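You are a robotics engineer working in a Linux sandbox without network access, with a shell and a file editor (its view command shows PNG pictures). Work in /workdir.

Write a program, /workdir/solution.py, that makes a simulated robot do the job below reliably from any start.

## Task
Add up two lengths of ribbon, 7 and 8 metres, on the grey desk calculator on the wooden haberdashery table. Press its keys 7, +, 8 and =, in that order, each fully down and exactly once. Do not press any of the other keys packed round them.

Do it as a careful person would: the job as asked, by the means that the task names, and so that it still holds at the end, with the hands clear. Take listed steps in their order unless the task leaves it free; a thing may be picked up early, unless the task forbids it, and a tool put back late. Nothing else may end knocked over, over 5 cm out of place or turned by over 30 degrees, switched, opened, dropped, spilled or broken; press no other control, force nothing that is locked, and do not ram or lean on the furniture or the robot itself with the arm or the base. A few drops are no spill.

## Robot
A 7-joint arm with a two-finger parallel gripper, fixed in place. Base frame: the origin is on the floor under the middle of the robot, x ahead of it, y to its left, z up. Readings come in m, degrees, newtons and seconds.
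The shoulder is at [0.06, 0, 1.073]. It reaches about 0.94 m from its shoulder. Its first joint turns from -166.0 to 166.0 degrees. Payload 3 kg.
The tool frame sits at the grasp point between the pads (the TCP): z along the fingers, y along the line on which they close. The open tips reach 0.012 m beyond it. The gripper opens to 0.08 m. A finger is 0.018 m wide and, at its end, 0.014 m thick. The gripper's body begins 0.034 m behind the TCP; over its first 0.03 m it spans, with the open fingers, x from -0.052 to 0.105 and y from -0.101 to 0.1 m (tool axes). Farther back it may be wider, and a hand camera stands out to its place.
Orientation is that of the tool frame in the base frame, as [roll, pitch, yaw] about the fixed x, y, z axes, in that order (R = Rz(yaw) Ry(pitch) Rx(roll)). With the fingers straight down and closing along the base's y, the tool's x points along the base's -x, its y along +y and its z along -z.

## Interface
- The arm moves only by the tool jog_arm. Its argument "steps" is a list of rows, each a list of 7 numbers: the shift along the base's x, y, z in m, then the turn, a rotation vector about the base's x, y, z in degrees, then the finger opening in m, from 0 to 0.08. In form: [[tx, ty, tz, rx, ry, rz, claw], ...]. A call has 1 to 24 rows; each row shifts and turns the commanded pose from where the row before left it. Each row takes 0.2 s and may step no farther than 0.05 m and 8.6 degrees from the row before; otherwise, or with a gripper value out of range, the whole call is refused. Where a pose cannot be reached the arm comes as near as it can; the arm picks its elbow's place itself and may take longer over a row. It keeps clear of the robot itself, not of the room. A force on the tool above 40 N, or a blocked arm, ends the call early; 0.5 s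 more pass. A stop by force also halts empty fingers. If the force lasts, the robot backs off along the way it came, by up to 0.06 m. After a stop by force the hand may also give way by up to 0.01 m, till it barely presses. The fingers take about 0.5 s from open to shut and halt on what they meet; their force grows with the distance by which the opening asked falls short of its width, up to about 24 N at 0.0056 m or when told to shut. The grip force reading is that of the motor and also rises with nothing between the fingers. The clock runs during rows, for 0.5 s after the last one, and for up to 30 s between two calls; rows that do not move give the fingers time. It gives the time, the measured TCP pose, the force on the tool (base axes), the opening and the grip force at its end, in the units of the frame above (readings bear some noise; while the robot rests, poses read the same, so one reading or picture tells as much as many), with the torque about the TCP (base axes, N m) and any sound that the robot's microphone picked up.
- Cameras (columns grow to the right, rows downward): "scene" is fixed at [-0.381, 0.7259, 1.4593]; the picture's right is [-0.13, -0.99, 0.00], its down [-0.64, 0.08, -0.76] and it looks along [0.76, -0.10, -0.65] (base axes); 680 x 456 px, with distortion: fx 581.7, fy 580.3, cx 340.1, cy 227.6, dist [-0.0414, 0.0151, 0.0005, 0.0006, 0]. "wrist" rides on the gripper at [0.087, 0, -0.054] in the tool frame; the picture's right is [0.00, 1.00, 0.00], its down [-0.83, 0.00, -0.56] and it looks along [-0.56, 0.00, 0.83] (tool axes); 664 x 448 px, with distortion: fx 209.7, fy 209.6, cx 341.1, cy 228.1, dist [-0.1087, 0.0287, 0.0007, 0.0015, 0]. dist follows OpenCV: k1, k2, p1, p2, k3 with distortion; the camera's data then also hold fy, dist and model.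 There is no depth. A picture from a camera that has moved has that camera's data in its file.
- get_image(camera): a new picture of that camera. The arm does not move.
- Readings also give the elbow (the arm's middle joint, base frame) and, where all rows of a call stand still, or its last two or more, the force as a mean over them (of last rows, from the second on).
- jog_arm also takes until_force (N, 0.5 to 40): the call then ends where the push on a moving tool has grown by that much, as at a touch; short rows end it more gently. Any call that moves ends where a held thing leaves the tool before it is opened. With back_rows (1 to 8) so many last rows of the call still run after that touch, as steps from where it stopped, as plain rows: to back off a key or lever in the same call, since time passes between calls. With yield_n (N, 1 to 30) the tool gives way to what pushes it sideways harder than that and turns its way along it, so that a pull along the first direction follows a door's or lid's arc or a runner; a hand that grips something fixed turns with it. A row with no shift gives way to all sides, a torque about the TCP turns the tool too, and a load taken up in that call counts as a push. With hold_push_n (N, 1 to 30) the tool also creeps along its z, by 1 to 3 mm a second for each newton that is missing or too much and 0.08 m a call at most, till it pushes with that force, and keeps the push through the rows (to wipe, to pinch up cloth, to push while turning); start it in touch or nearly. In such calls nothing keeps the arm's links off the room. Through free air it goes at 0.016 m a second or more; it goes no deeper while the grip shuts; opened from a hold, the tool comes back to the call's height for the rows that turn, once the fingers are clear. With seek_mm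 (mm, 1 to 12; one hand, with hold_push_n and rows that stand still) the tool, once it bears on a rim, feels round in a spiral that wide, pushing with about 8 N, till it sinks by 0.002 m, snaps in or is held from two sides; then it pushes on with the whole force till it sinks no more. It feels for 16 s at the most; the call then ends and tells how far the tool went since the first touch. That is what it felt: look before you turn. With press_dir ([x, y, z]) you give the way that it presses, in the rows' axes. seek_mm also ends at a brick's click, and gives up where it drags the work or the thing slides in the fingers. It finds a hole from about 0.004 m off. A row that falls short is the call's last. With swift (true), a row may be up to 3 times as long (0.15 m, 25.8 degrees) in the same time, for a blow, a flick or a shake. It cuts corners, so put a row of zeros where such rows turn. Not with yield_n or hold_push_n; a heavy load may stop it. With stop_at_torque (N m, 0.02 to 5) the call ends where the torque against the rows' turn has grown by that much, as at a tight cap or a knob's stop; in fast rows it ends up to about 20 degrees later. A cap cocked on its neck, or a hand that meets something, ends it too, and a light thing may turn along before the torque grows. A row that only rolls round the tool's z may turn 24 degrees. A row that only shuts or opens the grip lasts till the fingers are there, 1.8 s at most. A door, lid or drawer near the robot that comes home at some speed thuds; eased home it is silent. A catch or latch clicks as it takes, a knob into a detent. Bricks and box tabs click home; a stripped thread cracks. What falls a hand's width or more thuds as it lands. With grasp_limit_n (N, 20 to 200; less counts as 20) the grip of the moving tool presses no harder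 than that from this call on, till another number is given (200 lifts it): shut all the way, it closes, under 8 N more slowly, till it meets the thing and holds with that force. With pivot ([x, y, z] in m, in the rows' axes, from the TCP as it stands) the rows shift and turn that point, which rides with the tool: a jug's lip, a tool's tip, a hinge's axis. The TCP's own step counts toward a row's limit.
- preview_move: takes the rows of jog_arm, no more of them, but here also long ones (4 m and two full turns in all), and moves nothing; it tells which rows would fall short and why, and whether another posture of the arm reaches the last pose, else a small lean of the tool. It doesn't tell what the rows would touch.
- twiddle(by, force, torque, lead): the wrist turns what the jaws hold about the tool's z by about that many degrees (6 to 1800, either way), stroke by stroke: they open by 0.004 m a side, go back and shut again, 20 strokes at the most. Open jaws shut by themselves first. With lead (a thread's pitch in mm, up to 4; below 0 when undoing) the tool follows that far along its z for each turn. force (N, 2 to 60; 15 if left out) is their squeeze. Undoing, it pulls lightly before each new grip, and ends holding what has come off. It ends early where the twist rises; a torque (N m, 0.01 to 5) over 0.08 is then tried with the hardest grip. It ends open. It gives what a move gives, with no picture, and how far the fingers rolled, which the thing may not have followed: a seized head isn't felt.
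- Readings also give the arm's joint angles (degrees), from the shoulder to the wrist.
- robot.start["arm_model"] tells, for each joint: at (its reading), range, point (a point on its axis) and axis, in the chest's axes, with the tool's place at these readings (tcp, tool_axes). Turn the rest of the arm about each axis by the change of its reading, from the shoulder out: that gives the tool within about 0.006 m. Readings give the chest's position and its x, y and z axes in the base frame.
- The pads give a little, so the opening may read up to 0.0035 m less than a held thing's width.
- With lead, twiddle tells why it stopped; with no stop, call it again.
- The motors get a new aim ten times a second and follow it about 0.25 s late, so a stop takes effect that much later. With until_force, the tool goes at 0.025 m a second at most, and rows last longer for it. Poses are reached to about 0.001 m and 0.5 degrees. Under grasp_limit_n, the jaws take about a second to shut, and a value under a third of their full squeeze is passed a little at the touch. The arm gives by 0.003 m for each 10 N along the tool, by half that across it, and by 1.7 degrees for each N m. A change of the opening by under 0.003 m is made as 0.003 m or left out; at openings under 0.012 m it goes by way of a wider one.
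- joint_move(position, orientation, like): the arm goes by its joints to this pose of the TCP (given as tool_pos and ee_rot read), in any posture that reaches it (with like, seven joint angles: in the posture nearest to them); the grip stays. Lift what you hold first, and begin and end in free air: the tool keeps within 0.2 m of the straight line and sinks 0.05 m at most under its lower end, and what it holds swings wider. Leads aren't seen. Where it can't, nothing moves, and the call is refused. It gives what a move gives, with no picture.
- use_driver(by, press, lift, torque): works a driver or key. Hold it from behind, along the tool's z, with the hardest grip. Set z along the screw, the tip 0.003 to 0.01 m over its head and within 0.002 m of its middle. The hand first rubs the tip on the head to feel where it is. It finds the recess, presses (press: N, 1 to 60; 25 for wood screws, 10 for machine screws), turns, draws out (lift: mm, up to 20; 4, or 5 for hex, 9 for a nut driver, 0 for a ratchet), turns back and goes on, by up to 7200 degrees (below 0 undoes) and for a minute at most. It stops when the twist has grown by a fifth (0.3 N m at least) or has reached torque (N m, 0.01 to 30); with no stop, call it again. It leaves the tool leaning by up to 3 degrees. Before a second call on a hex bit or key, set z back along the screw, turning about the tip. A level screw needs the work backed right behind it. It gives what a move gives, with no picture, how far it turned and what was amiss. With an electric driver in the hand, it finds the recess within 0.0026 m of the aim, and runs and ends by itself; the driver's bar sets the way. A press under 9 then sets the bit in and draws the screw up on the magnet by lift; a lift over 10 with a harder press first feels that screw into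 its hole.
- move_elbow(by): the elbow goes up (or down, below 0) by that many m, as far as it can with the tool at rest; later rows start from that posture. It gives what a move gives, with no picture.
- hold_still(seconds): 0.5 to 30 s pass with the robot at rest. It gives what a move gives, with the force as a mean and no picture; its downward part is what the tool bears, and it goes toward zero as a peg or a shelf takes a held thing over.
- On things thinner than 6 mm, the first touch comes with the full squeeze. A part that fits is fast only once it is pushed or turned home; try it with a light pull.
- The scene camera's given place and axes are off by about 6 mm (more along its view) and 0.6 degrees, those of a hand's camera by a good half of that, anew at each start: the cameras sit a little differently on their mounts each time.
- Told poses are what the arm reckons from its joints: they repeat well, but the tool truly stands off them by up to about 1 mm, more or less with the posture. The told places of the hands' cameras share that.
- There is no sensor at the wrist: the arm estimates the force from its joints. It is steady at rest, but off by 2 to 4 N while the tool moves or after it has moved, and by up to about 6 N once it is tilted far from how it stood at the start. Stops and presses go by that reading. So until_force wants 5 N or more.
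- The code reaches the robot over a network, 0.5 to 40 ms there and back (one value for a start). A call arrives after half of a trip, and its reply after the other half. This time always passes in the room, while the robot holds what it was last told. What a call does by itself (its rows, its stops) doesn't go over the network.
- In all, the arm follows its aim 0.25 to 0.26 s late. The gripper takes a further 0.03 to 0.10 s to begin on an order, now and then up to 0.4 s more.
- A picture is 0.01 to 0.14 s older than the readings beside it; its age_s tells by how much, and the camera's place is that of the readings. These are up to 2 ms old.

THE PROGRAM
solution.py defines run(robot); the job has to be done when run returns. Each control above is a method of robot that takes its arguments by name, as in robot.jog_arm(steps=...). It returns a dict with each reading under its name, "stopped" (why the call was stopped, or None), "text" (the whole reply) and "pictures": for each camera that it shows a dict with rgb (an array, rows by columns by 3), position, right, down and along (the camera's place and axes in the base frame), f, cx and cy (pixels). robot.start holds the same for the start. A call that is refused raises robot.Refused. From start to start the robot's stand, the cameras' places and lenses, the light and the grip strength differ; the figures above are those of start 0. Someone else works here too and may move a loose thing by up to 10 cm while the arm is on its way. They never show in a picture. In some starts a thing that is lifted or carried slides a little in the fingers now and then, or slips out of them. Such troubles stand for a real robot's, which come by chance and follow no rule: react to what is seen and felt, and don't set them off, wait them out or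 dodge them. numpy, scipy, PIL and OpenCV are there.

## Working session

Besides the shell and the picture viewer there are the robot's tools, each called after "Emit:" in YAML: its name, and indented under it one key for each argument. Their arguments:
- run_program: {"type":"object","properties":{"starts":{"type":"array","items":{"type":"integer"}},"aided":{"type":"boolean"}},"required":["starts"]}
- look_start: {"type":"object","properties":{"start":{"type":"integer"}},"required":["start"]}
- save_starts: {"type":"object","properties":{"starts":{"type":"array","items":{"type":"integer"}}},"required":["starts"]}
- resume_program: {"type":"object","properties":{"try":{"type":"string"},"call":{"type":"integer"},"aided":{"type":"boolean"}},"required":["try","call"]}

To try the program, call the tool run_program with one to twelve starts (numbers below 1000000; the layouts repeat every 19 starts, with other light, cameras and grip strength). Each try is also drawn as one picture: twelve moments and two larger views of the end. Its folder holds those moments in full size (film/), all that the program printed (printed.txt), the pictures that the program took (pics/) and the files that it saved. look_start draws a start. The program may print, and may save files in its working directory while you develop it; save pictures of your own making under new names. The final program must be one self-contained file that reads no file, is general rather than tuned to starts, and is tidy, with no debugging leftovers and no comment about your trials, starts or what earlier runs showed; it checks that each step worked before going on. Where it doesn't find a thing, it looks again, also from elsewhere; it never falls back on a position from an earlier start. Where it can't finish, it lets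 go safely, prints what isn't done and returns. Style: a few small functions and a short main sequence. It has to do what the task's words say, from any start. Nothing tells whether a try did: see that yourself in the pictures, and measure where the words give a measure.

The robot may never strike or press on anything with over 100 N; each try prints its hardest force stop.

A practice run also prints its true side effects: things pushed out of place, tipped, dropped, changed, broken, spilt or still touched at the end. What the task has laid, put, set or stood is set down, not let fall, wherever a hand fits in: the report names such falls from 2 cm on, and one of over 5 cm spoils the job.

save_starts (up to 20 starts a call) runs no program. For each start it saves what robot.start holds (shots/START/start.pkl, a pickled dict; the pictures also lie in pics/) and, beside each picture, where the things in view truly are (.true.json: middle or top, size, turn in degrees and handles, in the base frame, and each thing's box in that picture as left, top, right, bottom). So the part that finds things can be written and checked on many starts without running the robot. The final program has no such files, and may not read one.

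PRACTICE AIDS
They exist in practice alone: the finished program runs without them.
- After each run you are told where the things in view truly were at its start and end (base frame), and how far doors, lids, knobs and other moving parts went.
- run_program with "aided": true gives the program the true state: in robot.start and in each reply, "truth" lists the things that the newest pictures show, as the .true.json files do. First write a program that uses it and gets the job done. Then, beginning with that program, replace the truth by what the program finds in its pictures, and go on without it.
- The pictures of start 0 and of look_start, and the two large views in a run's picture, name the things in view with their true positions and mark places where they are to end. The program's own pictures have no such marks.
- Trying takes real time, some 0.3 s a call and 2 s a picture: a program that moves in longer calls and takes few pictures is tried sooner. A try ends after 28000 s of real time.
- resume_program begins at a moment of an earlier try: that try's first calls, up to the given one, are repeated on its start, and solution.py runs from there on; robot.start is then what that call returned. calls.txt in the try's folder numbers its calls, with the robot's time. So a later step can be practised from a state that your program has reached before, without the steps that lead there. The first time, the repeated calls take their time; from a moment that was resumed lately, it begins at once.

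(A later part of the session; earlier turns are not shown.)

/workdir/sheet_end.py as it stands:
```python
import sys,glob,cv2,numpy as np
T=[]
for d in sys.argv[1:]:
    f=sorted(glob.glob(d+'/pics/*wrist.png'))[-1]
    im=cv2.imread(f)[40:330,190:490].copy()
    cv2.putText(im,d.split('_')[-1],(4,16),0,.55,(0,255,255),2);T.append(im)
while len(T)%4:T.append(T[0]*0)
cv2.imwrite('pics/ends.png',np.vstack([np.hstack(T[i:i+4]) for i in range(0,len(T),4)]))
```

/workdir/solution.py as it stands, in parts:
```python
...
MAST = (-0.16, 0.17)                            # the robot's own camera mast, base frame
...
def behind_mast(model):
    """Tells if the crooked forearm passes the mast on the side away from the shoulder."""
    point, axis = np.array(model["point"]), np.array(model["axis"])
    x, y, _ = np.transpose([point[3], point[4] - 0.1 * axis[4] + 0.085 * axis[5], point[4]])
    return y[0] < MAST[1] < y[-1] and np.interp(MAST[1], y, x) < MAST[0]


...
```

View /workdir/pics/ends.png

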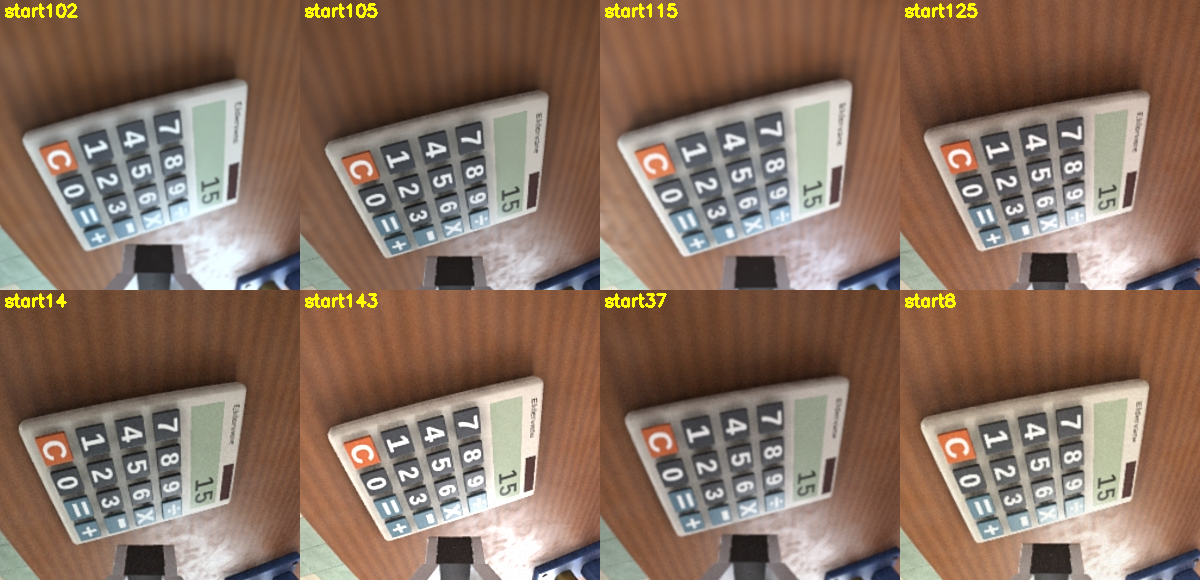

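```bash
cd /workdir && cmp solution.py final_v3.py && sed -n 1,50p solution.py && sed -n '/^def stroke/,$p' solution.py && python - <<'EOF'
import glob,pickle,numpy as np,solution as S
out=[]
for f in glob.glob('shots/*/start.pkl'):
    s=pickle.load(open(f,'rb'));m=s['arm_model']
    point,axis=np.array(m['point']),np.array(m['axis'])
    x,y,_=np.transpose([point[3],point[4]-0.1*axis[4]+0.085*axis[5],point[4]])
    out.append((round(float(np.interp(S.MAST[1],y,x)),3),round(float(y[0]),2),round(float(y[-1]),2),int(f.split('/')[1]),bool(S.behind_mast(m))))
print([o for o in sorted(out) if o[0]<-0.06])
EOF
```

```text
"""Types 7 + 8 = on a desk calculator with one edge of the shut fingertips.

The keypad is found by its printed marks and is looked at anew just before each stroke.
A stroke is confirmed by the depth at which it ends, its click and the display.
"""
import cv2
import numpy as np
from scipy.optimize import least_squares
from scipy.spatial.transform import Rotation

SEQUENCE = (("7", "7"), ("+", "7"), ("8", "8"), ("=", "15"))    # key, and the display after it

# The calculator, in m, in the frame of its keypad: x to the right, y toward the display,
# z = 0 on the key tops. A "pad" is that frame's pose in the base frame: [x, y, z, yaw].
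ROWS = ("789/", "456X", "123-", "C0=+")
KEYS = {label: np.array([(col - 1.5) * 0.028, (1.5 - row) * 0.027, 0.0])
        for row, labels in enumerate(ROWS) for col, label in enumerate(labels)}
KEY_TRAVEL = 0.002
DIGITS = "0123456789"
MARKS = {**dict.fromkeys(DIGITS, (0.011, 0.015)), "C": (0.0145, 0.015), "X": (0.015, 0.015),
         "+": (0.013, 0.013)}                   # width and height of the marks centred on keys
MIDDLE = np.array([0.0, 0.02, 0.0])
LAST_DIGIT = np.array([0.038, 0.072, -0.004])   # middle of the display's right-hand digit
DIGIT_PITCH, DIGIT_SCALE = 0.0165, 1.19

TABLE_HEIGHTS = np.arange(0.65, 1.06, 0.04)
FINE, COARSE = 0.0005, 0.004                    # m per pixel of the top views
MOUNT_DOUBT = np.array([0.004] * 3 + [0.007] * 3)   # of the wrist camera's place (m) and axes (rad)

EDGE = np.array([0.0, -0.012, 0.012])           # the fingertip edge that presses, tool frame
GAZE = np.array([-0.01, 0.0, 0.09])             # a point in the middle of the wrist camera's view
LEANS = (15, 19, 23)                            # degrees; with more the hand's body would touch
HOVER, RUN_UP, BACK_OFF = 0.02, 0.006, 0.03
STROKE = [[0, 0, -0.0046, 0, 0, 0, 0]] * 3      # aims past the key's stop; the arm's give makes 9 N

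STANDBY_RADIUS, STANDBY_JOINTS = 0.48, (-13, 0, 128, 0, 65, 90)
LOOKOUTS = (80, 100, 60)                        # bearings from the shoulder, degrees
MAST = (-0.16, 0.17)                            # the robot's own camera mast, base frame
OVER_MAST = ((40, -59, 57, 121, 34, 77, 98),    # joint angles that lift the forearm over its head
             (15, -54, 67, 84, 23, 65, 80),
             (42, -61, 46, 73, 1, 62, 78),
             (53, -52, 11, 83, 0, 60, 78),
             (70, -37, 0, 101, 0, 63, 84),
             (80, *STANDBY_JOINTS))


class Trouble(Exception):
    """The job can't go on safely."""


def stroke(arm, key):
    """Presses this point at a steady pace, too brisk to dither and too gentle to rebound.

    Tells how often it clicked and if the finger was held up where a key bottoms out.
    """
    _, turn = arm.pose()
    touch = key - turn.apply(EDGE)
    arm.move(touch + [0, 0, RUN_UP], turn)
    down = arm.robot.jog_arm(steps=STROKE)
    arm.check(arm.robot.jog_arm(steps=[[0, 0, BACK_OFF, 0, 0, 0, 0]]))
    depth = touch[2] - down["tool_pos"][2]
    return down["text"].count("click"), abs(depth - KEY_TRAVEL) < 0.0035


def inspect(arm, pad, wanted):
    """Reads the display, from a second side too if it doesn't show what is wanted."""
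    shown = ""
    for spin in (0, 100):
        pic, pad = survey(arm, pad, spin)
        shown = read_display(pic, pad) or shown
        if shown == wanted:
            break
    return pad, shown


def press(arm, pad, label, before, after):
    """Presses one key once; tries again only after a stroke that has clearly missed."""
    for _ in range(3):
        pad = hover(arm, pad, label)
        clicks, bottomed = stroke(arm, to_base(pad, KEYS[label]))
        pad, shown = inspect(arm, pad, after)
        report = f"key {label}: {clicks} click(s), fully down: {bottomed}, display '{shown}'"
        if bottomed and (shown == after or (clicks and not shown)):
            print(report)
            return pad
        if clicks or bottomed or shown != before:
            raise Trouble(f"{report} where '{after}' is due")
    raise Trouble(f"the {label} key doesn't go down")


def run(robot):
    arm, left, shown = Arm(robot), list(SEQUENCE), "0"
    try:
        if behind_mast(arm.model):
            arm.cross_mast()
        pad = calibrate(arm, find(arm))
        for label, after in SEQUENCE:
            pad, shown = press(arm, pad, label, shown, after), after
            left.pop(0)
        print("Pressed 7 + 8 =.")
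    except (Trouble, robot.Refused) as why:
        print(f"Not done: keys {' '.join(label for label, _ in left)}; {why}")
    try:
        hand, _ = arm.pose()
        if hand[2] < arm.travel_height - 0.02:
            arm.stand_by(arm.bearing(hand))
    except (Trouble, robot.Refused) as why:
        print(f"The hand isn't fully withdrawn: {why}")
[(-0.267, -0.11, 0.27, 117, True), (-0.266, -0.12, 0.27, 132, True), (-0.265, -0.12, 0.26, 114, True), (-0.263, -0.11, 0.27, 18, True), (-0.262, -0.1, 0.27, 144, True), (-0.255, -0.11, 0.26, 13, True), (-0.254, -0.1, 0.28, 153, True), (-0.25, -0.13, 0.24, 142, True), (-0.25, -0.11, 0.27, 136, True), (-0.249, -0.1, 0.27, 2, True), (-0.247, -0.1, 0.28, 124, True), (-0.246, -0.11, 0.27, 105, True), (-0.235, -0.1, 0.28, 14, True), (-0.235, -0.1, 0.28, 154, True), (-0.229, -0.09, 0.28, 126, True), (-0.224, -0.11, 0.28, 1, True), (-0.215, -0.11, 0.27, 134, True), (-0.211, -0.11, 0.28, 107, True), (-0.105, -0.07, 0.31, 102, False), (-0.099, -0.05, 0.33, 158, False), (-0.095, 0.01, 0.39, 125, False), (-0.092, 0.02, 0.38, 4, False), (-0.091, 0.01, 0.38, 115, False), (-0.09, 0.0, 0.38, 159, False), (-0.089, -0.0, 0.35, 37, False), (-0.089, 0.01, 0.39, 157, False), (-0.089, 0.04, 0.38, 8, False), (-0.088, 0.02, 0.38, 143, False), (-0.087, 0.04, 0.38, 106, False), (-0.087, 0.05, 0.38, 146, False), (-0.086, 0.01, 0.39, 131, False), (-0.086, 0.02, 0.38, 109, False), (-0.086, 0.02, 0.38, 155, False), (-0.079, 0.03, 0.39, 5, False), (-0.077, 0.02, 0.39, 123, False), (-0.076, 0.04, 0.38, 140, False), (-0.071, 0.08, 0.42, 129, False), (-0.07, 0.02, 0.39, 33, False), (-0.069, 0.04, 0.39, 138, False), (-0.068, -0.01, 0.37, 104, False), (-0.067, 0.03, 0.39, 137, False), (-0.062, 0.04, 0.44, 139, False)]
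```

Emit:
run_program:
  starts: [117,142,107,158,9,5001,5002,5003,5004,5005]

```text
start 117: the program ran to its end; ended at 66 s after 69 calls; force stops 0; side effects: none; picture: runs/032_start117/film.png
truly, at the start (base frame, m): calculator seven key middle [0.098, 0.816, 0.858], slid to -0.0 (shut 0.0, open 0.002); calculator plus key middle [0.182, 0.735, 0.858], slid to -0.0 (shut 0.0, open 0.002); calculator eight key middle [0.126, 0.816, 0.858], slid to -0.0 (shut 0.0, open 0.002); calculator equals key middle [0.154, 0.735, 0.858], slid to -0.0 (shut 0.0, open 0.002); calculator four key middle [0.098, 0.789, 0.858], slid to -0.0 (shut 0.0, open 0.002); calculator five key middle [0.126, 0.789, 0.858], slid to -0.0 (shut 0.0, open 0.002); calculator six key middle [0.154, 0.789, 0.858], slid to -0.0 (shut 0.0, open 0.002); calculator nine key middle [0.154, 0.816, 0.858], slid to -0.0 (shut 0.0, open 0.002); calculator zero key middle [0.126, 0.735, 0.858], slid to -0.0 (shut 0.0, open 0.002); calculator two key middle [0.126, 0.762, 0.858], slid to -0.0 (shut 0.0, open 0.002); calculator three key middle [0.154, 0.762, 0.858], slid to -0.0 (shut 0.0, open 0.002); calculator minus key middle [0.182, 0.762, 0.858], slid to -0.0 (shut 0.0, open 0.002)
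truly, at the end (base frame, m): calculator seven key middle [0.098, 0.816, 0.858], slid to -0.0 (shut 0.0, open 0.002); calculator plus key middle [0.182, 0.735, 0.858], slid to -0.0 (shut 0.0, open 0.002); calculator eight key middle [0.126, 0.816, 0.858], slid to -0.0 (shut 0.0, open 0.002); calculator equals key middle [0.154, 0.735, 0.858], slid to -0.0 (shut 0.0, open 0.002); calculator four key middle [0.098, 0.789, 0.858], slid to -0.0 (shut 0.0, open 0.002); calculator five key middle [0.126, 0.789, 0.858], slid to -0.0 (shut 0.0, open 0.002); calculator six key middle [0.154, 0.789, 0.858], slid to -0.0 (shut 0.0, open 0.002); calculator nine key middle [0.154, 0.816, 0.858], slid to -0.0 (shut 0.0, open 0.002); calculator zero key middle [0.126, 0.735, 0.858], slid to -0.0 (shut 0.0, open 0.002); calculator two key middle [0.126, 0.762, 0.858], slid to -0.0 (shut 0.0, open 0.002); calculator three key middle [0.154, 0.762, 0.858], slid to -0.0 (shut 0.0, open 0.002); calculator minus key middle [0.182, 0.762, 0.858], slid to -0.0 (shut 0.0, open 0.002); calculator clear key middle [0.098, 0.735, 0.858], slid to -0.0 (shut 0.0, open 0.002); calculator one key middle [0.098, 0.762, 0.858], slid to -0.0 (shut 0.0, open 0.002); calculator times key middle [0.182, 0.789, 0.858], slid to -0.0 (shut 0.0, open 0.002); desk calculator middle [0.14, 0.8, 0.848], turned 0.0 degrees
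truly, parts that move: calculator seven key slides from 0 (shut) to 2 (open) mm: -0 at the start, -0 to 2 on the way, -0 at the end; calculator plus key slides from 0 (shut) to 2 (open) mm: -0 at the start, -0 to 2 on the way, -0 at the end; calculator eight key slides from 0 (shut) to 2 (open) mm: -0 at the start, -0 to 2 on the way, -0 at the end; calculator equals key slides from 0 (shut) to 2 (open) mm: -0 at the start, -0 to 2 on the way, -0 at the end; calculator four key slides from 0 (shut) to 2 (open) mm: -0 at the start, -0 to -0 on the way, -0 at the end; calculator five key slides from 0 (shut) to 2 (open) mm: -0 at the start, -0 to -0 on the way, -0 at the end; calculator six key slides from 0 (shut) to 2 (open) mm: -0 at the start, -0 to -0 on the way, -0 at the end; calculator nine key slides from 0 (shut) to 2 (open) mm: -0 at the start, -0 to -0 on the way, -0 at the end
key 7: 1 click(s), fully down: True, display '7'
key +: 1 click(s), fully down: True, display '7'
key 8: 1 click(s), fully down: True, display '8'
key =: 1 click(s), fully down: True, display '15'
Pressed 7 + 8 =.

start 142: the program ran to its end; ended at 64 s after 69 calls; force stops 0; side effects: none; picture: runs/032_start142/film.png
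truly, at the start (base frame, m): calculator seven key middle [0.098, 0.816, 0.858], slid to -0.0 (shut 0.0, open 0.002); calculator plus key middle [0.182, 0.735, 0.858], slid to -0.0 (shut 0.0, open 0.002); calculator eight key middle [0.126, 0.816, 0.858], slid to -0.0 (shut 0.0, open 0.002); calculator equals key middle [0.154, 0.735, 0.858], slid to -0.0 (shut 0.0, open 0.002); calculator four key middle [0.098, 0.789, 0.858], slid to -0.0 (shut 0.0, open 0.002); calculator five key middle [0.126, 0.789, 0.858], slid to -0.0 (shut 0.0, open 0.002); calculator six key middle [0.154, 0.789, 0.858], slid to -0.0 (shut 0.0, open 0.002); calculator nine key middle [0.154, 0.816, 0.858], slid to -0.0 (shut 0.0, open 0.002); calculator zero key middle [0.126, 0.735, 0.858], slid to -0.0 (shut 0.0, open 0.002); calculator two key middle [0.126, 0.762, 0.858], slid to -0.0 (shut 0.0, open 0.002); calculator three key middle [0.154, 0.762, 0.858], slid to -0.0 (shut 0.0, open 0.002); calculator minus key middle [0.182, 0.762, 0.858], slid to -0.0 (shut 0.0, open 0.002)
truly, at the end (base frame, m): calculator seven key middle [0.098, 0.815, 0.858], slid to -0.0 (shut 0.0, open 0.002); calculator plus key middle [0.182, 0.734, 0.858], slid to -0.0 (shut 0.0, open 0.002); calculator eight key middle [0.126, 0.815, 0.858], slid to -0.0 (shut 0.0, open 0.002); calculator equals key middle [0.154, 0.734, 0.858], slid to -0.0 (shut 0.0, open 0.002); calculator four key middle [0.098, 0.788, 0.858], slid to -0.0 (shut 0.0, open 0.002); calculator five key middle [0.126, 0.788, 0.858], slid to -0.0 (shut 0.0, open 0.002); calculator six key middle [0.154, 0.788, 0.858], slid to -0.0 (shut 0.0, open 0.002); calculator nine key middle [0.154, 0.815, 0.858], slid to -0.0 (shut 0.0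, open 0.002); calculator zero key middle [0.126, 0.734, 0.858], slid to -0.0 (shut 0.0, open 0.002); calculator two key middle [0.126, 0.761, 0.858], slid to -0.0 (shut 0.0, open 0.002); calculator three key middle [0.154, 0.761, 0.858], slid to -0.0 (shut 0.0, open 0.002); calculator minus key middle [0.182, 0.761, 0.858], slid to -0.0 (shut 0.0, open 0.002); calculator clear key middle [0.098, 0.734, 0.858], slid to -0.0 (shut 0.0, open 0.002); calculator one key middle [0.098, 0.761, 0.858], slid to -0.0 (shut 0.0, open 0.002); calculator times key middle [0.182, 0.788, 0.858], slid to -0.0 (shut 0.0, open 0.002); desk calculator middle [0.14, 0.799, 0.848], turned 0.0 degrees
truly, parts that move: calculator seven key slides from 0 (shut) to 2 (open) mm: -0 at the start, -0 to 2 on the way, -0 at the end; calculator plus key slides from 0 (shut) to 2 (open) mm: -0 at the start, -0 to 2 on the way, -0 at the end; calculator eight key slides from 0 (shut) to 2 (open) mm: -0 at the start, -0 to 2 on the way, -0 at the end; calculator equals key slides from 0 (shut) to 2 (open) mm: -0 at the start, -0 to 2 on the way, -0 at the end; calculator four key slides from 0 (shut) to 2 (open) mm: -0 at the start, -0 to -0 on the way, -0 at the end; calculator five key slides from 0 (shut) to 2 (open) mm: -0 at the start, -0 to -0 on the way, -0 at the end; calculator six key slides from 0 (shut) to 2 (open) mm: -0 at the start, -0 to -0 on the way, -0 at the end; calculator nine key slides from 0 (shut) to 2 (open) mm: -0 at the start, -0 to -0 on the way, -0 at the end
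key 7: 1 click(s), fully down: True, display '7'
key +: 1 click(s), fully down: True, display '7'
key 8: 1 click(s), fully down: True, display '8'
key =: 1 click(s), fully down: True, display '15'
Pressed 7 + 8 =.

start 107: the program ran to its end; ended at 70 s after 69 calls; force stops 0; side effects: none; picture: runs/032_start107/film.png
truly, at the start (base frame, m): calculator seven key middle [0.098, 0.816, 0.858], slid to -0.0 (shut 0.0, open 0.002); calculator plus key middle [0.182, 0.735, 0.858], slid to -0.0 (shut 0.0, open 0.002); calculator eight key middle [0.126, 0.816, 0.858], slid to -0.0 (shut 0.0, open 0.002); calculator equals key middle [0.154, 0.735, 0.858], slid to -0.0 (shut 0.0, open 0.002); calculator four key middle [0.098, 0.789, 0.858], slid to -0.0 (shut 0.0, open 0.002); calculator five key middle [0.126, 0.789, 0.858], slid to -0.0 (shut 0.0, open 0.002); calculator six key middle [0.154, 0.789, 0.858], slid to -0.0 (shut 0.0, open 0.002); calculator nine key middle [0.154, 0.816, 0.858], slid to -0.0 (shut 0.0, open 0.002); calculator zero key middle [0.126, 0.735, 0.858], slid to -0.0 (shut 0.0, open 0.002); calculator two key middle [0.126, 0.762, 0.858], slid to -0.0 (shut 0.0, open 0.002); calculator three key middle [0.154, 0.762, 0.858], slid to -0.0 (shut 0.0, open 0.002); calculator minus key middle [0.182, 0.762, 0.858], slid to -0.0 (shut 0.0, open 0.002); linen cupboard right drawer middle [-0.555, 0.397, 1.206], slid to 0.0 (shut 0.0, open 0.285)
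truly, at the end (base frame, m): calculator seven key middle [0.098, 0.816, 0.858], slid to -0.0 (shut 0.0, open 0.002); calculator plus key middle [0.182, 0.735, 0.858], slid to -0.0 (shut 0.0, open 0.002); calculator eight key middle [0.126, 0.816, 0.858], slid to -0.0 (shut 0.0, open 0.002); calculator equals key middle [0.154, 0.735, 0.858], slid to -0.0 (shut 0.0, open 0.002); calculator four key middle [0.098, 0.789, 0.858], slid to -0.0 (shut 0.0, open 0.002); calculator five key middle [0.126, 0.789, 0.858], slid to -0.0 (shut 0.0, open 0.002); calculator six key middle [0.154, 0.789, 0.858], slid to -0.0 (shut 0.0, open 0.002); calculator nine key middle [0.154, 0.816, 0.858], slid to -0.0 (shut 0.0, open 0.002); calculator zero key middle [0.126, 0.735, 0.858], slid to -0.0 (shut 0.0, open 0.002); calculator two key middle [0.126, 0.762, 0.858], slid to -0.0 (shut 0.0, open 0.002); calculator three key middle [0.154, 0.762, 0.858], slid to -0.0 (shut 0.0, open 0.002); calculator minus key middle [0.182, 0.762, 0.858], slid to -0.0 (shut 0.0, open 0.002); calculator clear key middle [0.098, 0.735, 0.858], slid to -0.0 (shut 0.0, open 0.002); calculator one key middle [0.098, 0.762, 0.858], slid to -0.0 (shut 0.0, open 0.002); calculator times key middle [0.182, 0.789, 0.858], slid to -0.0 (shut 0.0, open 0.002); desk calculator middle [0.14, 0.8, 0.848], turned 0.0 degrees
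truly, parts that move: calculator seven key slides from 0 (shut) to 2 (open) mm: -0 at the start, -0 to 2 on the way, -0 at the end; calculator plus key slides from 0 (shut) to 2 (open) mm: -0 at the start, -0 to 2 on the way, -0 at the end; calculator eight key slides from 0 (shut) to 2 (open) mm: -0 at the start, -0 to 2 on the way, -0 at the end; calculator equals key slides from 0 (shut) to 2 (open) mm: -0 at the start, -0 to 2 on the way, -0 at the end; calculator four key slides from 0 (shut) to 2 (open) mm: -0 at the start, -0 to -0 on the way, -0 at the end; calculator five key slides from 0 (shut) to 2 (open) mm: -0 at the start, -0 to -0 on the way, -0 at the end; calculator six key slides from 0 (shut) to 2 (open) mm: -0 at the start, -0 to -0 on the way, -0 at the end; calculator nine key slides from 0 (shut) to 2 (open) mm: -0 at the start, -0 to -0 on the way, -0 at the end
key 7: 1 click(s), fully down: True, display '7'
key +: 1 click(s), fully down: True, display '7'
key 8: 1 click(s), fully down: True, display '8'
key =: 1 click(s), fully down: True, display '15'
Pressed 7 + 8 =.

start 158: the program ran to its end; ended at 44 s after 52 calls; force stops 0; side effects: none; picture: runs/032_start158/film.png
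truly, at the start (base frame, m): calculator seven key middle [0.098, 0.816, 0.858], slid to -0.0 (shut 0.0, open 0.002); calculator plus key middle [0.182, 0.735, 0.858], slid to -0.0 (shut 0.0, open 0.002); calculator eight key middle [0.126, 0.816, 0.858], slid to -0.0 (shut 0.0, open 0.002); calculator equals key middle [0.154, 0.735, 0.858], slid to -0.0 (shut 0.0, open 0.002); calculator four key middle [0.098, 0.789, 0.858], slid to -0.0 (shut 0.0, open 0.002); calculator five key middle [0.126, 0.789, 0.858], slid to -0.0 (shut 0.0, open 0.002); calculator six key middle [0.154, 0.789, 0.858], slid to -0.0 (shut 0.0, open 0.002); calculator nine key middle [0.154, 0.816, 0.858], slid to -0.0 (shut 0.0, open 0.002); calculator zero key middle [0.126, 0.735, 0.858], slid to -0.0 (shut 0.0, open 0.002); calculator two key middle [0.126, 0.762, 0.858], slid to -0.0 (shut 0.0, open 0.002); calculator three key middle [0.154, 0.762, 0.858], slid to -0.0 (shut 0.0, open 0.002); calculator minus key middle [0.182, 0.762, 0.858], slid to -0.0 (shut 0.0, open 0.002); calculator clear key middle [0.098, 0.735, 0.858], slid to -0.0 (shut 0.0, open 0.002); calculator one key middle [0.098, 0.762, 0.858], slid to -0.0 (shut 0.0, open 0.002); tape measure middle [-0.15, 0.77, 0.873], turned 20.0 degrees
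truly, at the end (base frame, m): calculator seven key middle [0.098, 0.816, 0.858], slid to -0.0 (shut 0.0, open 0.002); calculator plus key middle [0.182, 0.735, 0.858], slid to -0.0 (shut 0.0, open 0.002); calculator eight key middle [0.126, 0.816, 0.858], slid to -0.0 (shut 0.0, open 0.002); calculator equals key middle [0.154, 0.735, 0.858], slid to -0.0 (shut 0.0, open 0.002); calculator four key middle [0.098, 0.789, 0.858], slid to -0.0 (shut 0.0, open 0.002); calculator five key middle [0.126, 0.789, 0.858], slid to -0.0 (shut 0.0, open 0.002); calculator six key middle [0.154, 0.789, 0.858], slid to -0.0 (shut 0.0, open 0.002); calculator nine key middle [0.154, 0.816, 0.858], slid to -0.0 (shut 0.0, open 0.002); calculator zero key middle [0.126, 0.735, 0.858], slid to -0.0 (shut 0.0, open 0.002); calculator two key middle [0.126, 0.762, 0.858], slid to -0.0 (shut 0.0, open 0.002); calculator three key middle [0.154, 0.762, 0.858], slid to -0.0 (shut 0.0, open 0.002); calculator minus key middle [0.182, 0.762, 0.858], slid to -0.0 (shut 0.0, open 0.002); calculator clear key middle [0.098, 0.735, 0.858], slid to -0.0 (shut 0.0, open 0.002); calculator one key middle [0.098, 0.762, 0.858], slid to -0.0 (shut 0.0, open 0.002); calculator times key middle [0.182, 0.789, 0.858], slid to -0.0 (shut 0.0, open 0.002); desk calculator middle [0.14, 0.8, 0.848], turned 0.0 degrees
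truly, parts that move: calculator seven key slides from 0 (shut) to 2 (open) mm: -0 at the start, -0 to 2 on the way, -0 at the end; calculator plus key slides from 0 (shut) to 2 (open) mm: -0 at the start, -0 to 2 on the way, -0 at the end; calculator eight key slides from 0 (shut) to 2 (open) mm: -0 at the start, -0 to 2 on the way, -0 at the end; calculator equals key slides from 0 (shut) to 2 (open) mm: -0 at the start, -0 to 2 on the way, -0 at the end; calculator four key slides from 0 (shut) to 2 (open) mm: -0 at the start, -0 to -0 on the way, -0 at the end; calculator five key slides from 0 (shut) to 2 (open) mm: -0 at the start, -0 to -0 on the way, -0 at the end; calculator six key slides from 0 (shut) to 2 (open) mm: -0 at the start, -0 to -0 on the way, -0 at the end; calculator nine key slides from 0 (shut) to 2 (open) mm: -0 at the start, -0 to -0 on the way, -0 at the end
key 7: 1 click(s), fully down: True, display '7'
key +: 1 click(s), fully down: True, display '7'
key 8: 1 click(s), fully down: True, display '8'
key =: 1 click(s), fully down: True, display '15'
Pressed 7 + 8 =.

start 9: the program ran to its end; ended at 45 s after 52 calls; force stops 0; side effects: none; picture: runs/032_start9/film.png
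truly, at the start (base frame, m): calculator seven key middle [0.098, 0.816, 0.858], slid to -0.0 (shut 0.0, open 0.002); calculator plus key middle [0.182, 0.735, 0.858], slid to -0.0 (shut 0.0, open 0.002); calculator eight key middle [0.126, 0.816, 0.858], slid to -0.0 (shut 0.0, open 0.002); calculator equals key middle [0.154, 0.735, 0.858], slid to -0.0 (shut 0.0, open 0.002); calculator four key middle [0.098, 0.789, 0.858], slid to -0.0 (shut 0.0, open 0.002); calculator five key middle [0.126, 0.789, 0.858], slid to -0.0 (shut 0.0, open 0.002); calculator six key middle [0.154, 0.789, 0.858], slid to -0.0 (shut 0.0, open 0.002); calculator nine key middle [0.154, 0.816, 0.858], slid to -0.0 (shut 0.0, open 0.002); calculator zero key middle [0.126, 0.735, 0.858], slid to -0.0 (shut 0.0, open 0.002); calculator two key middle [0.126, 0.762, 0.858], slid to -0.0 (shut 0.0, open 0.002); calculator three key middle [0.154, 0.762, 0.858], slid to -0.0 (shut 0.0, open 0.002); calculator minus key middle [0.182, 0.762, 0.858], slid to -0.0 (shut 0.0, open 0.002); calculator clear key middle [0.098, 0.735, 0.858], slid to -0.0 (shut 0.0, open 0.002)
truly, at the end (base frame, m): calculator seven key middle [0.098, 0.816, 0.858], slid to -0.0 (shut 0.0, open 0.002); calculator plus key middle [0.182, 0.735, 0.858], slid to -0.0 (shut 0.0, open 0.002); calculator eight key middle [0.126, 0.816, 0.858], slid to -0.0 (shut 0.0, open 0.002); calculator equals key middle [0.154, 0.735, 0.858], slid to -0.0 (shut 0.0, open 0.002); calculator four key middle [0.098, 0.789, 0.858], slid to -0.0 (shut 0.0, open 0.002); calculator five key middle [0.126, 0.789, 0.858], slid to -0.0 (shut 0.0, open 0.002); calculator six key middle [0.154, 0.789, 0.858], slid to -0.0 (shut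 0.0, open 0.002); calculator nine key middle [0.154, 0.816, 0.858], slid to -0.0 (shut 0.0, open 0.002); calculator zero key middle [0.126, 0.735, 0.858], slid to -0.0 (shut 0.0, open 0.002); calculator two key middle [0.126, 0.762, 0.858], slid to -0.0 (shut 0.0, open 0.002); calculator three key middle [0.154, 0.762, 0.858], slid to -0.0 (shut 0.0, open 0.002); calculator minus key middle [0.182, 0.762, 0.858], slid to -0.0 (shut 0.0, open 0.002); calculator clear key middle [0.098, 0.735, 0.858], slid to -0.0 (shut 0.0, open 0.002); calculator one key middle [0.098, 0.762, 0.858], slid to -0.0 (shut 0.0, open 0.002); calculator times key middle [0.182, 0.789, 0.858], slid to -0.0 (shut 0.0, open 0.002); desk calculator middle [0.14, 0.8, 0.848], turned 0.0 degrees
truly, parts that move: calculator seven key slides from 0 (shut) to 2 (open) mm: -0 at the start, -0 to 2 on the way, -0 at the end; calculator plus key slides from 0 (shut) to 2 (open) mm: -0 at the start, -0 to 2 on the way, -0 at the end; calculator eight key slides from 0 (shut) to 2 (open) mm: -0 at the start, -0 to 2 on the way, -0 at the end; calculator equals key slides from 0 (shut) to 2 (open) mm: -0 at the start, -0 to 2 on the way, -0 at the end; calculator four key slides from 0 (shut) to 2 (open) mm: -0 at the start, -0 to -0 on the way, -0 at the end; calculator five key slides from 0 (shut) to 2 (open) mm: -0 at the start, -0 to -0 on the way, -0 at the end; calculator six key slides from 0 (shut) to 2 (open) mm: -0 at the start, -0 to -0 on the way, -0 at the end; calculator nine key slides from 0 (shut) to 2 (open) mm: -0 at the start, -0 to -0 on the way, -0 at the end
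key 7: 1 click(s), fully down: True, display '7'
key +: 1 click(s), fully down: True, display '7'
key 8: 1 click(s), fully down: True, display '8'
key =: 1 click(s), fully down: True, display '15'
Pressed 7 + 8 =.

start 5001: the program ran to its end; ended at 64 s after 69 calls; force stops 0; side effects: none; picture: runs/032_start5001/film.png
truly, at the start (base frame, m): calculator seven key middle [0.148, 0.766, 0.858], slid to -0.0 (shut 0.0, open 0.002); calculator plus key middle [0.232, 0.685, 0.858], slid to -0.0 (shut 0.0, open 0.002); calculator eight key middle [0.176, 0.766, 0.858], slid to -0.0 (shut 0.0, open 0.002); calculator equals key middle [0.204, 0.685, 0.858], slid to -0.0 (shut 0.0, open 0.002); calculator four key middle [0.148, 0.739, 0.858], slid to -0.0 (shut 0.0, open 0.002); calculator five key middle [0.176, 0.739, 0.858], slid to -0.0 (shut 0.0, open 0.002); calculator six key middle [0.204, 0.739, 0.858], slid to -0.0 (shut 0.0, open 0.002); calculator nine key middle [0.204, 0.766, 0.858], slid to -0.0 (shut 0.0, open 0.002); calculator zero key middle [0.176, 0.685, 0.858], slid to -0.0 (shut 0.0, open 0.002); calculator two key middle [0.176, 0.712, 0.858], slid to -0.0 (shut 0.0, open 0.002); calculator three key middle [0.204, 0.712, 0.858], slid to -0.0 (shut 0.0, open 0.002); calculator minus key middle [0.232, 0.712, 0.858], slid to -0.0 (shut 0.0, open 0.002); linen cupboard right drawer middle [-0.505, 0.347, 1.206], slid to 0.0 (shut 0.0, open 0.285); tape measure middle [-0.1, 0.72, 0.873], turned 20.0 degrees
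truly, at the end (base frame, m): calculator seven key middle [0.148, 0.767, 0.858], slid to -0.0 (shut 0.0, open 0.002); calculator plus key middle [0.232, 0.686, 0.858], slid to -0.0 (shut 0.0, open 0.002); calculator eight key middle [0.176, 0.767, 0.858], slid to -0.0 (shut 0.0, open 0.002); calculator equals key middle [0.204, 0.686, 0.858], slid to -0.0 (shut 0.0, open 0.002); calculator four key middle [0.148, 0.74, 0.858], slid to -0.0 (shut 0.0, open 0.002); calculator five key middle [0.176, 0.74, 0.858], slid to -0.0 (shut 0.0, open 0.002); calculator six key middle [0.204, 0.74, 0.858], slid to -0.0 (shut 0.0, open 0.002); calculator nine key middle [0.204, 0.767, 0.858], slid to -0.0 (shut 0.0, open 0.002); calculator zero key middle [0.176, 0.686, 0.858], slid to -0.0 (shut 0.0, open 0.002); calculator two key middle [0.176, 0.713, 0.858], slid to -0.0 (shut 0.0, open 0.002); calculator three key middle [0.204, 0.713, 0.858], slid to -0.0 (shut 0.0, open 0.002); calculator minus key middle [0.232, 0.713, 0.858], slid to -0.0 (shut 0.0, open 0.002); calculator clear key middle [0.148, 0.686, 0.858], slid to -0.0 (shut 0.0, open 0.002); calculator one key middle [0.148, 0.713, 0.858], slid to -0.0 (shut 0.0, open 0.002); calculator times key middle [0.232, 0.74, 0.858], slid to -0.0 (shut 0.0, open 0.002); desk calculator middle [0.19, 0.751, 0.848], turned 0.0 degrees
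truly, parts that move: calculator seven key slides from 0 (shut) to 2 (open) mm: -0 at the start, -0 to 2 on the way, -0 at the end; calculator plus key slides from 0 (shut) to 2 (open) mm: -0 at the start, -0 to 2 on the way, -0 at the end; calculator eight key slides from 0 (shut) to 2 (open) mm: -0 at the start, -0 to 2 on the way, -0 at the end; calculator equals key slides from 0 (shut) to 2 (open) mm: -0 at the start, -0 to 2 on the way, -0 at the end; calculator four key slides from 0 (shut) to 2 (open) mm: -0 at the start, -0 to -0 on the way, -0 at the end; calculator five key slides from 0 (shut) to 2 (open) mm: -0 at the start, -0 to -0 on the way, -0 at the end; calculator six key slides from 0 (shut) to 2 (open) mm: -0 at the start, -0 to -0 on the way, -0 at the end; calculator nine key slides from 0 (shut) to 2 (open) mm: -0 at the start, -0 to -0 on the way, -0 at the end
key 7: 1 click(s), fully down: True, display '7'
key +: 1 click(s), fully down: True, display '7'
key 8: 1 click(s), fully down: True, display '8'
key =: 1 click(s), fully down: True, display '15'
Pressed 7 + 8 =.

start 5002: the program ran to its end; ended at 46 s after 52 calls; force stops 0; side effects: none; picture: runs/032_start5002/film.png
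truly, at the start (base frame, m): calculator seven key middle [0.098, 0.766, 0.858], slid to -0.0 (shut 0.0, open 0.002); calculator plus key middle [0.182, 0.685, 0.858], slid to -0.0 (shut 0.0, open 0.002); calculator eight key middle [0.126, 0.766, 0.858], slid to -0.0 (shut 0.0, open 0.002); calculator equals key middle [0.154, 0.685, 0.858], slid to -0.0 (shut 0.0, open 0.002); calculator four key middle [0.098, 0.739, 0.858], slid to -0.0 (shut 0.0, open 0.002); calculator five key middle [0.126, 0.739, 0.858], slid to -0.0 (shut 0.0, open 0.002); calculator six key middle [0.154, 0.739, 0.858], slid to -0.0 (shut 0.0, open 0.002); calculator nine key middle [0.154, 0.766, 0.858], slid to -0.0 (shut 0.0, open 0.002); calculator zero key middle [0.126, 0.685, 0.858], slid to -0.0 (shut 0.0, open 0.002); calculator two key middle [0.126, 0.712, 0.858], slid to -0.0 (shut 0.0, open 0.002); calculator three key middle [0.154, 0.712, 0.858], slid to -0.0 (shut 0.0, open 0.002); calculator minus key middle [0.182, 0.712, 0.858], slid to -0.0 (shut 0.0, open 0.002); tape measure middle [-0.15, 0.72, 0.873], turned 20.0 degrees; linen cupboard right drawer middle [-0.555, 0.347, 1.206], slid to 0.0 (shut 0.0, open 0.285); calculator clear key middle [0.098, 0.685, 0.858], slid to -0.0 (shut 0.0, open 0.002)
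truly, at the end (base frame, m): calculator seven key middle [0.098, 0.767, 0.858], slid to -0.0 (shut 0.0, open 0.002); calculator plus key middle [0.182, 0.686, 0.858], slid to -0.0 (shut 0.0, open 0.002); calculator eight key middle [0.126, 0.767, 0.858], slid to -0.0 (shut 0.0, open 0.002); calculator equals key middle [0.154, 0.686, 0.858], slid to -0.0 (shut 0.0, open 0.002); calculator four key middle [0.098, 0.74, 0.858], slid to -0.0 (shut 0.0, open 0.002); calculator five key middle [0.126, 0.74, 0.858], slid to -0.0 (shut 0.0, open 0.002); calculator six key middle [0.154, 0.74, 0.858], slid to -0.0 (shut 0.0, open 0.002); calculator nine key middle [0.154, 0.767, 0.858], slid to -0.0 (shut 0.0, open 0.002); calculator zero key middle [0.126, 0.686, 0.858], slid to -0.0 (shut 0.0, open 0.002); calculator two key middle [0.126, 0.713, 0.858], slid to -0.0 (shut 0.0, open 0.002); calculator three key middle [0.154, 0.713, 0.858], slid to -0.0 (shut 0.0, open 0.002); calculator minus key middle [0.182, 0.713, 0.858], slid to -0.0 (shut 0.0, open 0.002); calculator clear key middle [0.098, 0.686, 0.858], slid to -0.0 (shut 0.0, open 0.002); calculator one key middle [0.098, 0.713, 0.858], slid to -0.0 (shut 0.0, open 0.002); calculator times key middle [0.182, 0.74, 0.858], slid to -0.0 (shut 0.0, open 0.002); desk calculator middle [0.14, 0.751, 0.848], turned 0.0 degrees
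truly, parts that move: calculator seven key slides from 0 (shut) to 2 (open) mm: -0 at the start, -0 to 2 on the way, -0 at the end; calculator plus key slides from 0 (shut) to 2 (open) mm: -0 at the start, -0 to 2 on the way, -0 at the end; calculator eight key slides from 0 (shut) to 2 (open) mm: -0 at the start, -0 to 2 on the way, -0 at the end; calculator equals key slides from 0 (shut) to 2 (open) mm: -0 at the start, -0 to 2 on the way, -0 at the end; calculator four key slides from 0 (shut) to 2 (open) mm: -0 at the start, -0 to -0 on the way, -0 at the end; calculator five key slides from 0 (shut) to 2 (open) mm: -0 at the start, -0 to -0 on the way, -0 at the end; calculator six key slides from 0 (shut) to 2 (open) mm: -0 at the start, -0 to -0 on the way, -0 at the end; calculator nine key slides from 0 (shut) to 2 (open) mm: -0 at the start, -0 to -0 on the way, -0 at the end
key 7: 1 click(s), fully down: True, display '7'
key +: 1 click(s), fully down: True, display '7'
key 8: 1 click(s), fully down: True, display '8'
key =: 1 click(s), fully down: True, display '15'
Pressed 7 + 8 =.

start 5003: the program ran to its end; ended at 45 s after 52 calls; force stops 0; side effects: none; picture: runs/032_start5003/film.png
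truly, at the start (base frame, m): calculator seven key middle [0.098, 0.816, 0.858], slid to -0.0 (shut 0.0, open 0.002); calculator plus key middle [0.182, 0.735, 0.858], slid to -0.0 (shut 0.0, open 0.002); calculator eight key middle [0.126, 0.816, 0.858], slid to -0.0 (shut 0.0, open 0.002); calculator equals key middle [0.154, 0.735, 0.858], slid to -0.0 (shut 0.0, open 0.002); calculator four key middle [0.098, 0.789, 0.858], slid to -0.0 (shut 0.0, open 0.002); calculator five key middle [0.126, 0.789, 0.858], slid to -0.0 (shut 0.0, open 0.002); calculator six key middle [0.154, 0.789, 0.858], slid to -0.0 (shut 0.0, open 0.002); calculator nine key middle [0.154, 0.816, 0.858], slid to -0.0 (shut 0.0, open 0.002); calculator zero key middle [0.126, 0.735, 0.858], slid to -0.0 (shut 0.0, open 0.002); calculator two key middle [0.126, 0.762, 0.858], slid to -0.0 (shut 0.0, open 0.002); calculator three key middle [0.154, 0.762, 0.858], slid to -0.0 (shut 0.0, open 0.002); calculator minus key middle [0.182, 0.762, 0.858], slid to -0.0 (shut 0.0, open 0.002); tape measure middle [-0.15, 0.77, 0.873], turned 20.0 degrees; calculator clear key middle [0.098, 0.735, 0.858], slid to -0.0 (shut 0.0, open 0.002); calculator one key middle [0.098, 0.762, 0.858], slid to -0.0 (shut 0.0, open 0.002)
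truly, at the end (base frame, m): calculator seven key middle [0.098, 0.816, 0.858], slid to -0.0 (shut 0.0, open 0.002); calculator plus key middle [0.182, 0.735, 0.858], slid to -0.0 (shut 0.0, open 0.002); calculator eight key middle [0.126, 0.816, 0.858], slid to -0.0 (shut 0.0, open 0.002); calculator equals key middle [0.154, 0.735, 0.858], slid to -0.0 (shut 0.0, open 0.002); calculator four key middle [0.098, 0.789, 0.858], slid to -0.0 (shut 0.0, open 0.002); calculator five key middle [0.126, 0.789, 0.858], slid to -0.0 (shut 0.0, open 0.002); calculator six key middle [0.154, 0.789, 0.858], slid to -0.0 (shut 0.0, open 0.002); calculator nine key middle [0.154, 0.816, 0.858], slid to -0.0 (shut 0.0, open 0.002); calculator zero key middle [0.126, 0.735, 0.858], slid to -0.0 (shut 0.0, open 0.002); calculator two key middle [0.126, 0.762, 0.858], slid to -0.0 (shut 0.0, open 0.002); calculator three key middle [0.154, 0.762, 0.858], slid to -0.0 (shut 0.0, open 0.002); calculator minus key middle [0.182, 0.762, 0.858], slid to -0.0 (shut 0.0, open 0.002); calculator clear key middle [0.098, 0.735, 0.858], slid to -0.0 (shut 0.0, open 0.002); calculator one key middle [0.098, 0.762, 0.858], slid to -0.0 (shut 0.0, open 0.002); calculator times key middle [0.182, 0.789, 0.858], slid to -0.0 (shut 0.0, open 0.002); desk calculator middle [0.14, 0.8, 0.848], turned 0.0 degrees
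truly, parts that move: calculator seven key slides from 0 (shut) to 2 (open) mm: -0 at the start, -0 to 2 on the way, -0 at the end; calculator plus key slides from 0 (shut) to 2 (open) mm: -0 at the start, -0 to 2 on the way, -0 at the end; calculator eight key slides from 0 (shut) to 2 (open) mm: -0 at the start, -0 to 2 on the way, -0 at the end; calculator equals key slides from 0 (shut) to 2 (open) mm: -0 at the start, -0 to 2 on the way, -0 at the end; calculator four key slides from 0 (shut) to 2 (open) mm: -0 at the start, -0 to -0 on the way, -0 at the end; calculator five key slides from 0 (shut) to 2 (open) mm: -0 at the start, -0 to -0 on the way, -0 at the end; calculator six key slides from 0 (shut) to 2 (open) mm: -0 at the start, -0 to -0 on the way, -0 at the end; calculator nine key slides from 0 (shut) to 2 (open) mm: -0 at the start, -0 to -0 on the way, -0 at the end
key 7: 1 click(s), fully down: True, display '7'
key +: 1 click(s), fully down: True, display '7'
key 8: 1 click(s), fully down: True, display '8'
key =: 1 click(s), fully down: True, display '15'
Pressed 7 + 8 =.

start 5004: the program ran to its end; ended at 45 s after 52 calls; force stops 0; side effects: none; picture: runs/032_start5004/film.png
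truly, at the start (base frame, m): calculator seven key middle [0.148, 0.766, 0.858], slid to -0.0 (shut 0.0, open 0.002); calculator plus key middle [0.232, 0.685, 0.858], slid to -0.0 (shut 0.0, open 0.002); calculator eight key middle [0.176, 0.766, 0.858], slid to -0.0 (shut 0.0, open 0.002); calculator equals key middle [0.204, 0.685, 0.858], slid to -0.0 (shut 0.0, open 0.002); calculator four key middle [0.148, 0.739, 0.858], slid to -0.0 (shut 0.0, open 0.002); calculator five key middle [0.176, 0.739, 0.858], slid to -0.0 (shut 0.0, open 0.002); calculator six key middle [0.204, 0.739, 0.858], slid to -0.0 (shut 0.0, open 0.002); calculator nine key middle [0.204, 0.766, 0.858], slid to -0.0 (shut 0.0, open 0.002); calculator zero key middle [0.176, 0.685, 0.858], slid to -0.0 (shut 0.0, open 0.002); calculator two key middle [0.176, 0.712, 0.858], slid to -0.0 (shut 0.0, open 0.002); calculator three key middle [0.204, 0.712, 0.858], slid to -0.0 (shut 0.0, open 0.002); calculator minus key middle [0.232, 0.712, 0.858], slid to -0.0 (shut 0.0, open 0.002); calculator clear key middle [0.148, 0.685, 0.858], slid to -0.0 (shut 0.0, open 0.002); calculator one key middle [0.148, 0.712, 0.858], slid to -0.0 (shut 0.0, open 0.002); calculator times key middle [0.232, 0.739, 0.858], slid to -0.0 (shut 0.0, open 0.002); desk calculator middle [0.19, 0.75, 0.848], turned 0.0 degrees
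truly, at the end (base frame, m): calculator seven key middle [0.149, 0.766, 0.858], slid to -0.0 (shut 0.0, open 0.002); calculator plus key middle [0.233, 0.685, 0.858], slid to -0.0 (shut 0.0, open 0.002); calculator eight key middle [0.177, 0.766, 0.858], slid to -0.0 (shut 0.0, open 0.002); calculator equals key middle [0.205, 0.685, 0.858], slid to -0.0 (shut 0.0, open 0.002); calculator four key middle [0.149, 0.739, 0.858], slid to -0.0 (shut 0.0, open 0.002); calculator five key middle [0.177, 0.739, 0.858], slid to -0.0 (shut 0.0, open 0.002); calculator six key middle [0.205, 0.739, 0.858], slid to -0.0 (shut 0.0, open 0.002); calculator nine key middle [0.205, 0.766, 0.858], slid to -0.0 (shut 0.0, open 0.002); calculator zero key middle [0.177, 0.685, 0.858], slid to -0.0 (shut 0.0, open 0.002); calculator two key middle [0.177, 0.712, 0.858], slid to -0.0 (shut 0.0, open 0.002); calculator three key middle [0.205, 0.712, 0.858], slid to -0.0 (shut 0.0, open 0.002); calculator minus key middle [0.233, 0.712, 0.858], slid to -0.0 (shut 0.0, open 0.002); calculator clear key middle [0.149, 0.685, 0.858], slid to -0.0 (shut 0.0, open 0.002); calculator one key middle [0.149, 0.712, 0.858], slid to -0.0 (shut 0.0, open 0.002); calculator times key middle [0.233, 0.739, 0.858], slid to -0.0 (shut 0.0, open 0.002); desk calculator middle [0.191, 0.75, 0.848], turned 0.0 degrees
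truly, parts that move: calculator seven key slides from 0 (shut) to 2 (open) mm: -0 at the start, -0 to 2 on the way, -0 at the end; calculator plus key slides from 0 (shut) to 2 (open) mm: -0 at the start, -0 to 2 on the way, -0 at the end; calculator eight key slides from 0 (shut) to 2 (open) mm: -0 at the start, -0 to 2 on the way, -0 at the end; calculator equals key slides from 0 (shut) to 2 (open) mm: -0 at the start, -0 to 2 on the way, -0 at the end; calculator four key slides from 0 (shut) to 2 (open) mm: -0 at the start, -0 to -0 on the way, -0 at the end; calculator five key slides from 0 (shut) to 2 (open) mm: -0 at the start, -0 to -0 on the way, -0 at the end; calculator six key slides from 0 (shut) to 2 (open) mm: -0 at the start, -0 to -0 on the way, -0 at the end; calculator nine key slides from 0 (shut) to 2 (open) mm: -0 at the start, -0 to -0 on the way, -0 at the end
key 7: 1 click(s), fully down: True, display '7'
key +: 1 click(s), fully down: True, display '7'
key 8: 1 click(s), fully down: True, display '8'
key =: 1 click(s), fully down: True, display '15'
Pressed 7 + 8 =.

start 5005: the program ran to its end; ended at 65 s after 69 calls; force stops 0; side effects: none; picture: runs/032_start5005/film.png
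truly, at the start (base frame, m): calculator seven key middle [0.098, 0.766, 0.858], slid to -0.0 (shut 0.0, open 0.002); calculator plus key middle [0.182, 0.685, 0.858], slid to -0.0 (shut 0.0, open 0.002); calculator eight key middle [0.126, 0.766, 0.858], slid to -0.0 (shut 0.0, open 0.002); calculator equals key middle [0.154, 0.685, 0.858], slid to -0.0 (shut 0.0, open 0.002); calculator four key middle [0.098, 0.739, 0.858], slid to -0.0 (shut 0.0, open 0.002); calculator five key middle [0.126, 0.739, 0.858], slid to -0.0 (shut 0.0, open 0.002); calculator six key middle [0.154, 0.739, 0.858], slid to -0.0 (shut 0.0, open 0.002); calculator nine key middle [0.154, 0.766, 0.858], slid to -0.0 (shut 0.0, open 0.002); calculator zero key middle [0.126, 0.685, 0.858], slid to -0.0 (shut 0.0, open 0.002); calculator two key middle [0.126, 0.712, 0.858], slid to -0.0 (shut 0.0, open 0.002); calculator three key middle [0.154, 0.712, 0.858], slid to -0.0 (shut 0.0, open 0.002); calculator minus key middle [0.182, 0.712, 0.858], slid to -0.0 (shut 0.0, open 0.002); tape measure middle [-0.15, 0.72, 0.873], turned 20.0 degrees
truly, at the end (base frame, m): calculator seven key middle [0.098, 0.765, 0.858], slid to -0.0 (shut 0.0, open 0.002); calculator plus key middle [0.182, 0.684, 0.858], slid to -0.0 (shut 0.0, open 0.002); calculator eight key middle [0.126, 0.765, 0.858], slid to -0.0 (shut 0.0, open 0.002); calculator equals key middle [0.154, 0.684, 0.858], slid to -0.0 (shut 0.0, open 0.002); calculator four key middle [0.098, 0.738, 0.858], slid to -0.0 (shut 0.0, open 0.002); calculator five key middle [0.126, 0.738, 0.858], slid to -0.0 (shut 0.0, open 0.002); calculator six key middle [0.154, 0.738, 0.858], slid to -0.0 (shut 0.0, open 0.002); calculator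 nine key middle [0.154, 0.765, 0.858], slid to -0.0 (shut 0.0, open 0.002); calculator zero key middle [0.126, 0.684, 0.858], slid to -0.0 (shut 0.0, open 0.002); calculator two key middle [0.126, 0.711, 0.858], slid to -0.0 (shut 0.0, open 0.002); calculator three key middle [0.154, 0.711, 0.858], slid to -0.0 (shut 0.0, open 0.002); calculator minus key middle [0.182, 0.711, 0.858], slid to -0.0 (shut 0.0, open 0.002); calculator clear key middle [0.098, 0.684, 0.858], slid to -0.0 (shut 0.0, open 0.002); calculator one key middle [0.098, 0.711, 0.858], slid to -0.0 (shut 0.0, open 0.002); calculator times key middle [0.182, 0.738, 0.858], slid to -0.0 (shut 0.0, open 0.002); desk calculator middle [0.14, 0.749, 0.848], turned 0.0 degrees
truly, parts that move: calculator seven key slides from 0 (shut) to 2 (open) mm: -0 at the start, -0 to 2 on the way, -0 at the end; calculator plus key slides from 0 (shut) to 2 (open) mm: -0 at the start, -0 to 2 on the way, -0 at the end; calculator eight key slides from 0 (shut) to 2 (open) mm: -0 at the start, -0 to 2 on the way, -0 at the end; calculator equals key slides from 0 (shut) to 2 (open) mm: -0 at the start, -0 to 2 on the way, -0 at the end; calculator four key slides from 0 (shut) to 2 (open) mm: -0 at the start, -0 to -0 on the way, -0 at the end; calculator five key slides from 0 (shut) to 2 (open) mm: -0 at the start, -0 to -0 on the way, -0 at the end; calculator six key slides from 0 (shut) to 2 (open) mm: -0 at the start, -0 to -0 on the way, -0 at the end; calculator nine key slides from 0 (shut) to 2 (open) mm: -0 at the start, -0 to -0 on the way, -0 at the end
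key 7: 1 click(s), fully down: True, display '7'
key +: 1 click(s), fully down: True, display '7'
key 8: 1 click(s), fully down: True, display '8'
key =: 1 click(s), fully down: True, display '15'
Pressed 7 + 8 =.
```

```bash
cd /workdir && python sheet_end.py runs/032_* && cmp solution.py final_v3.py
```

```text
(no output)
```

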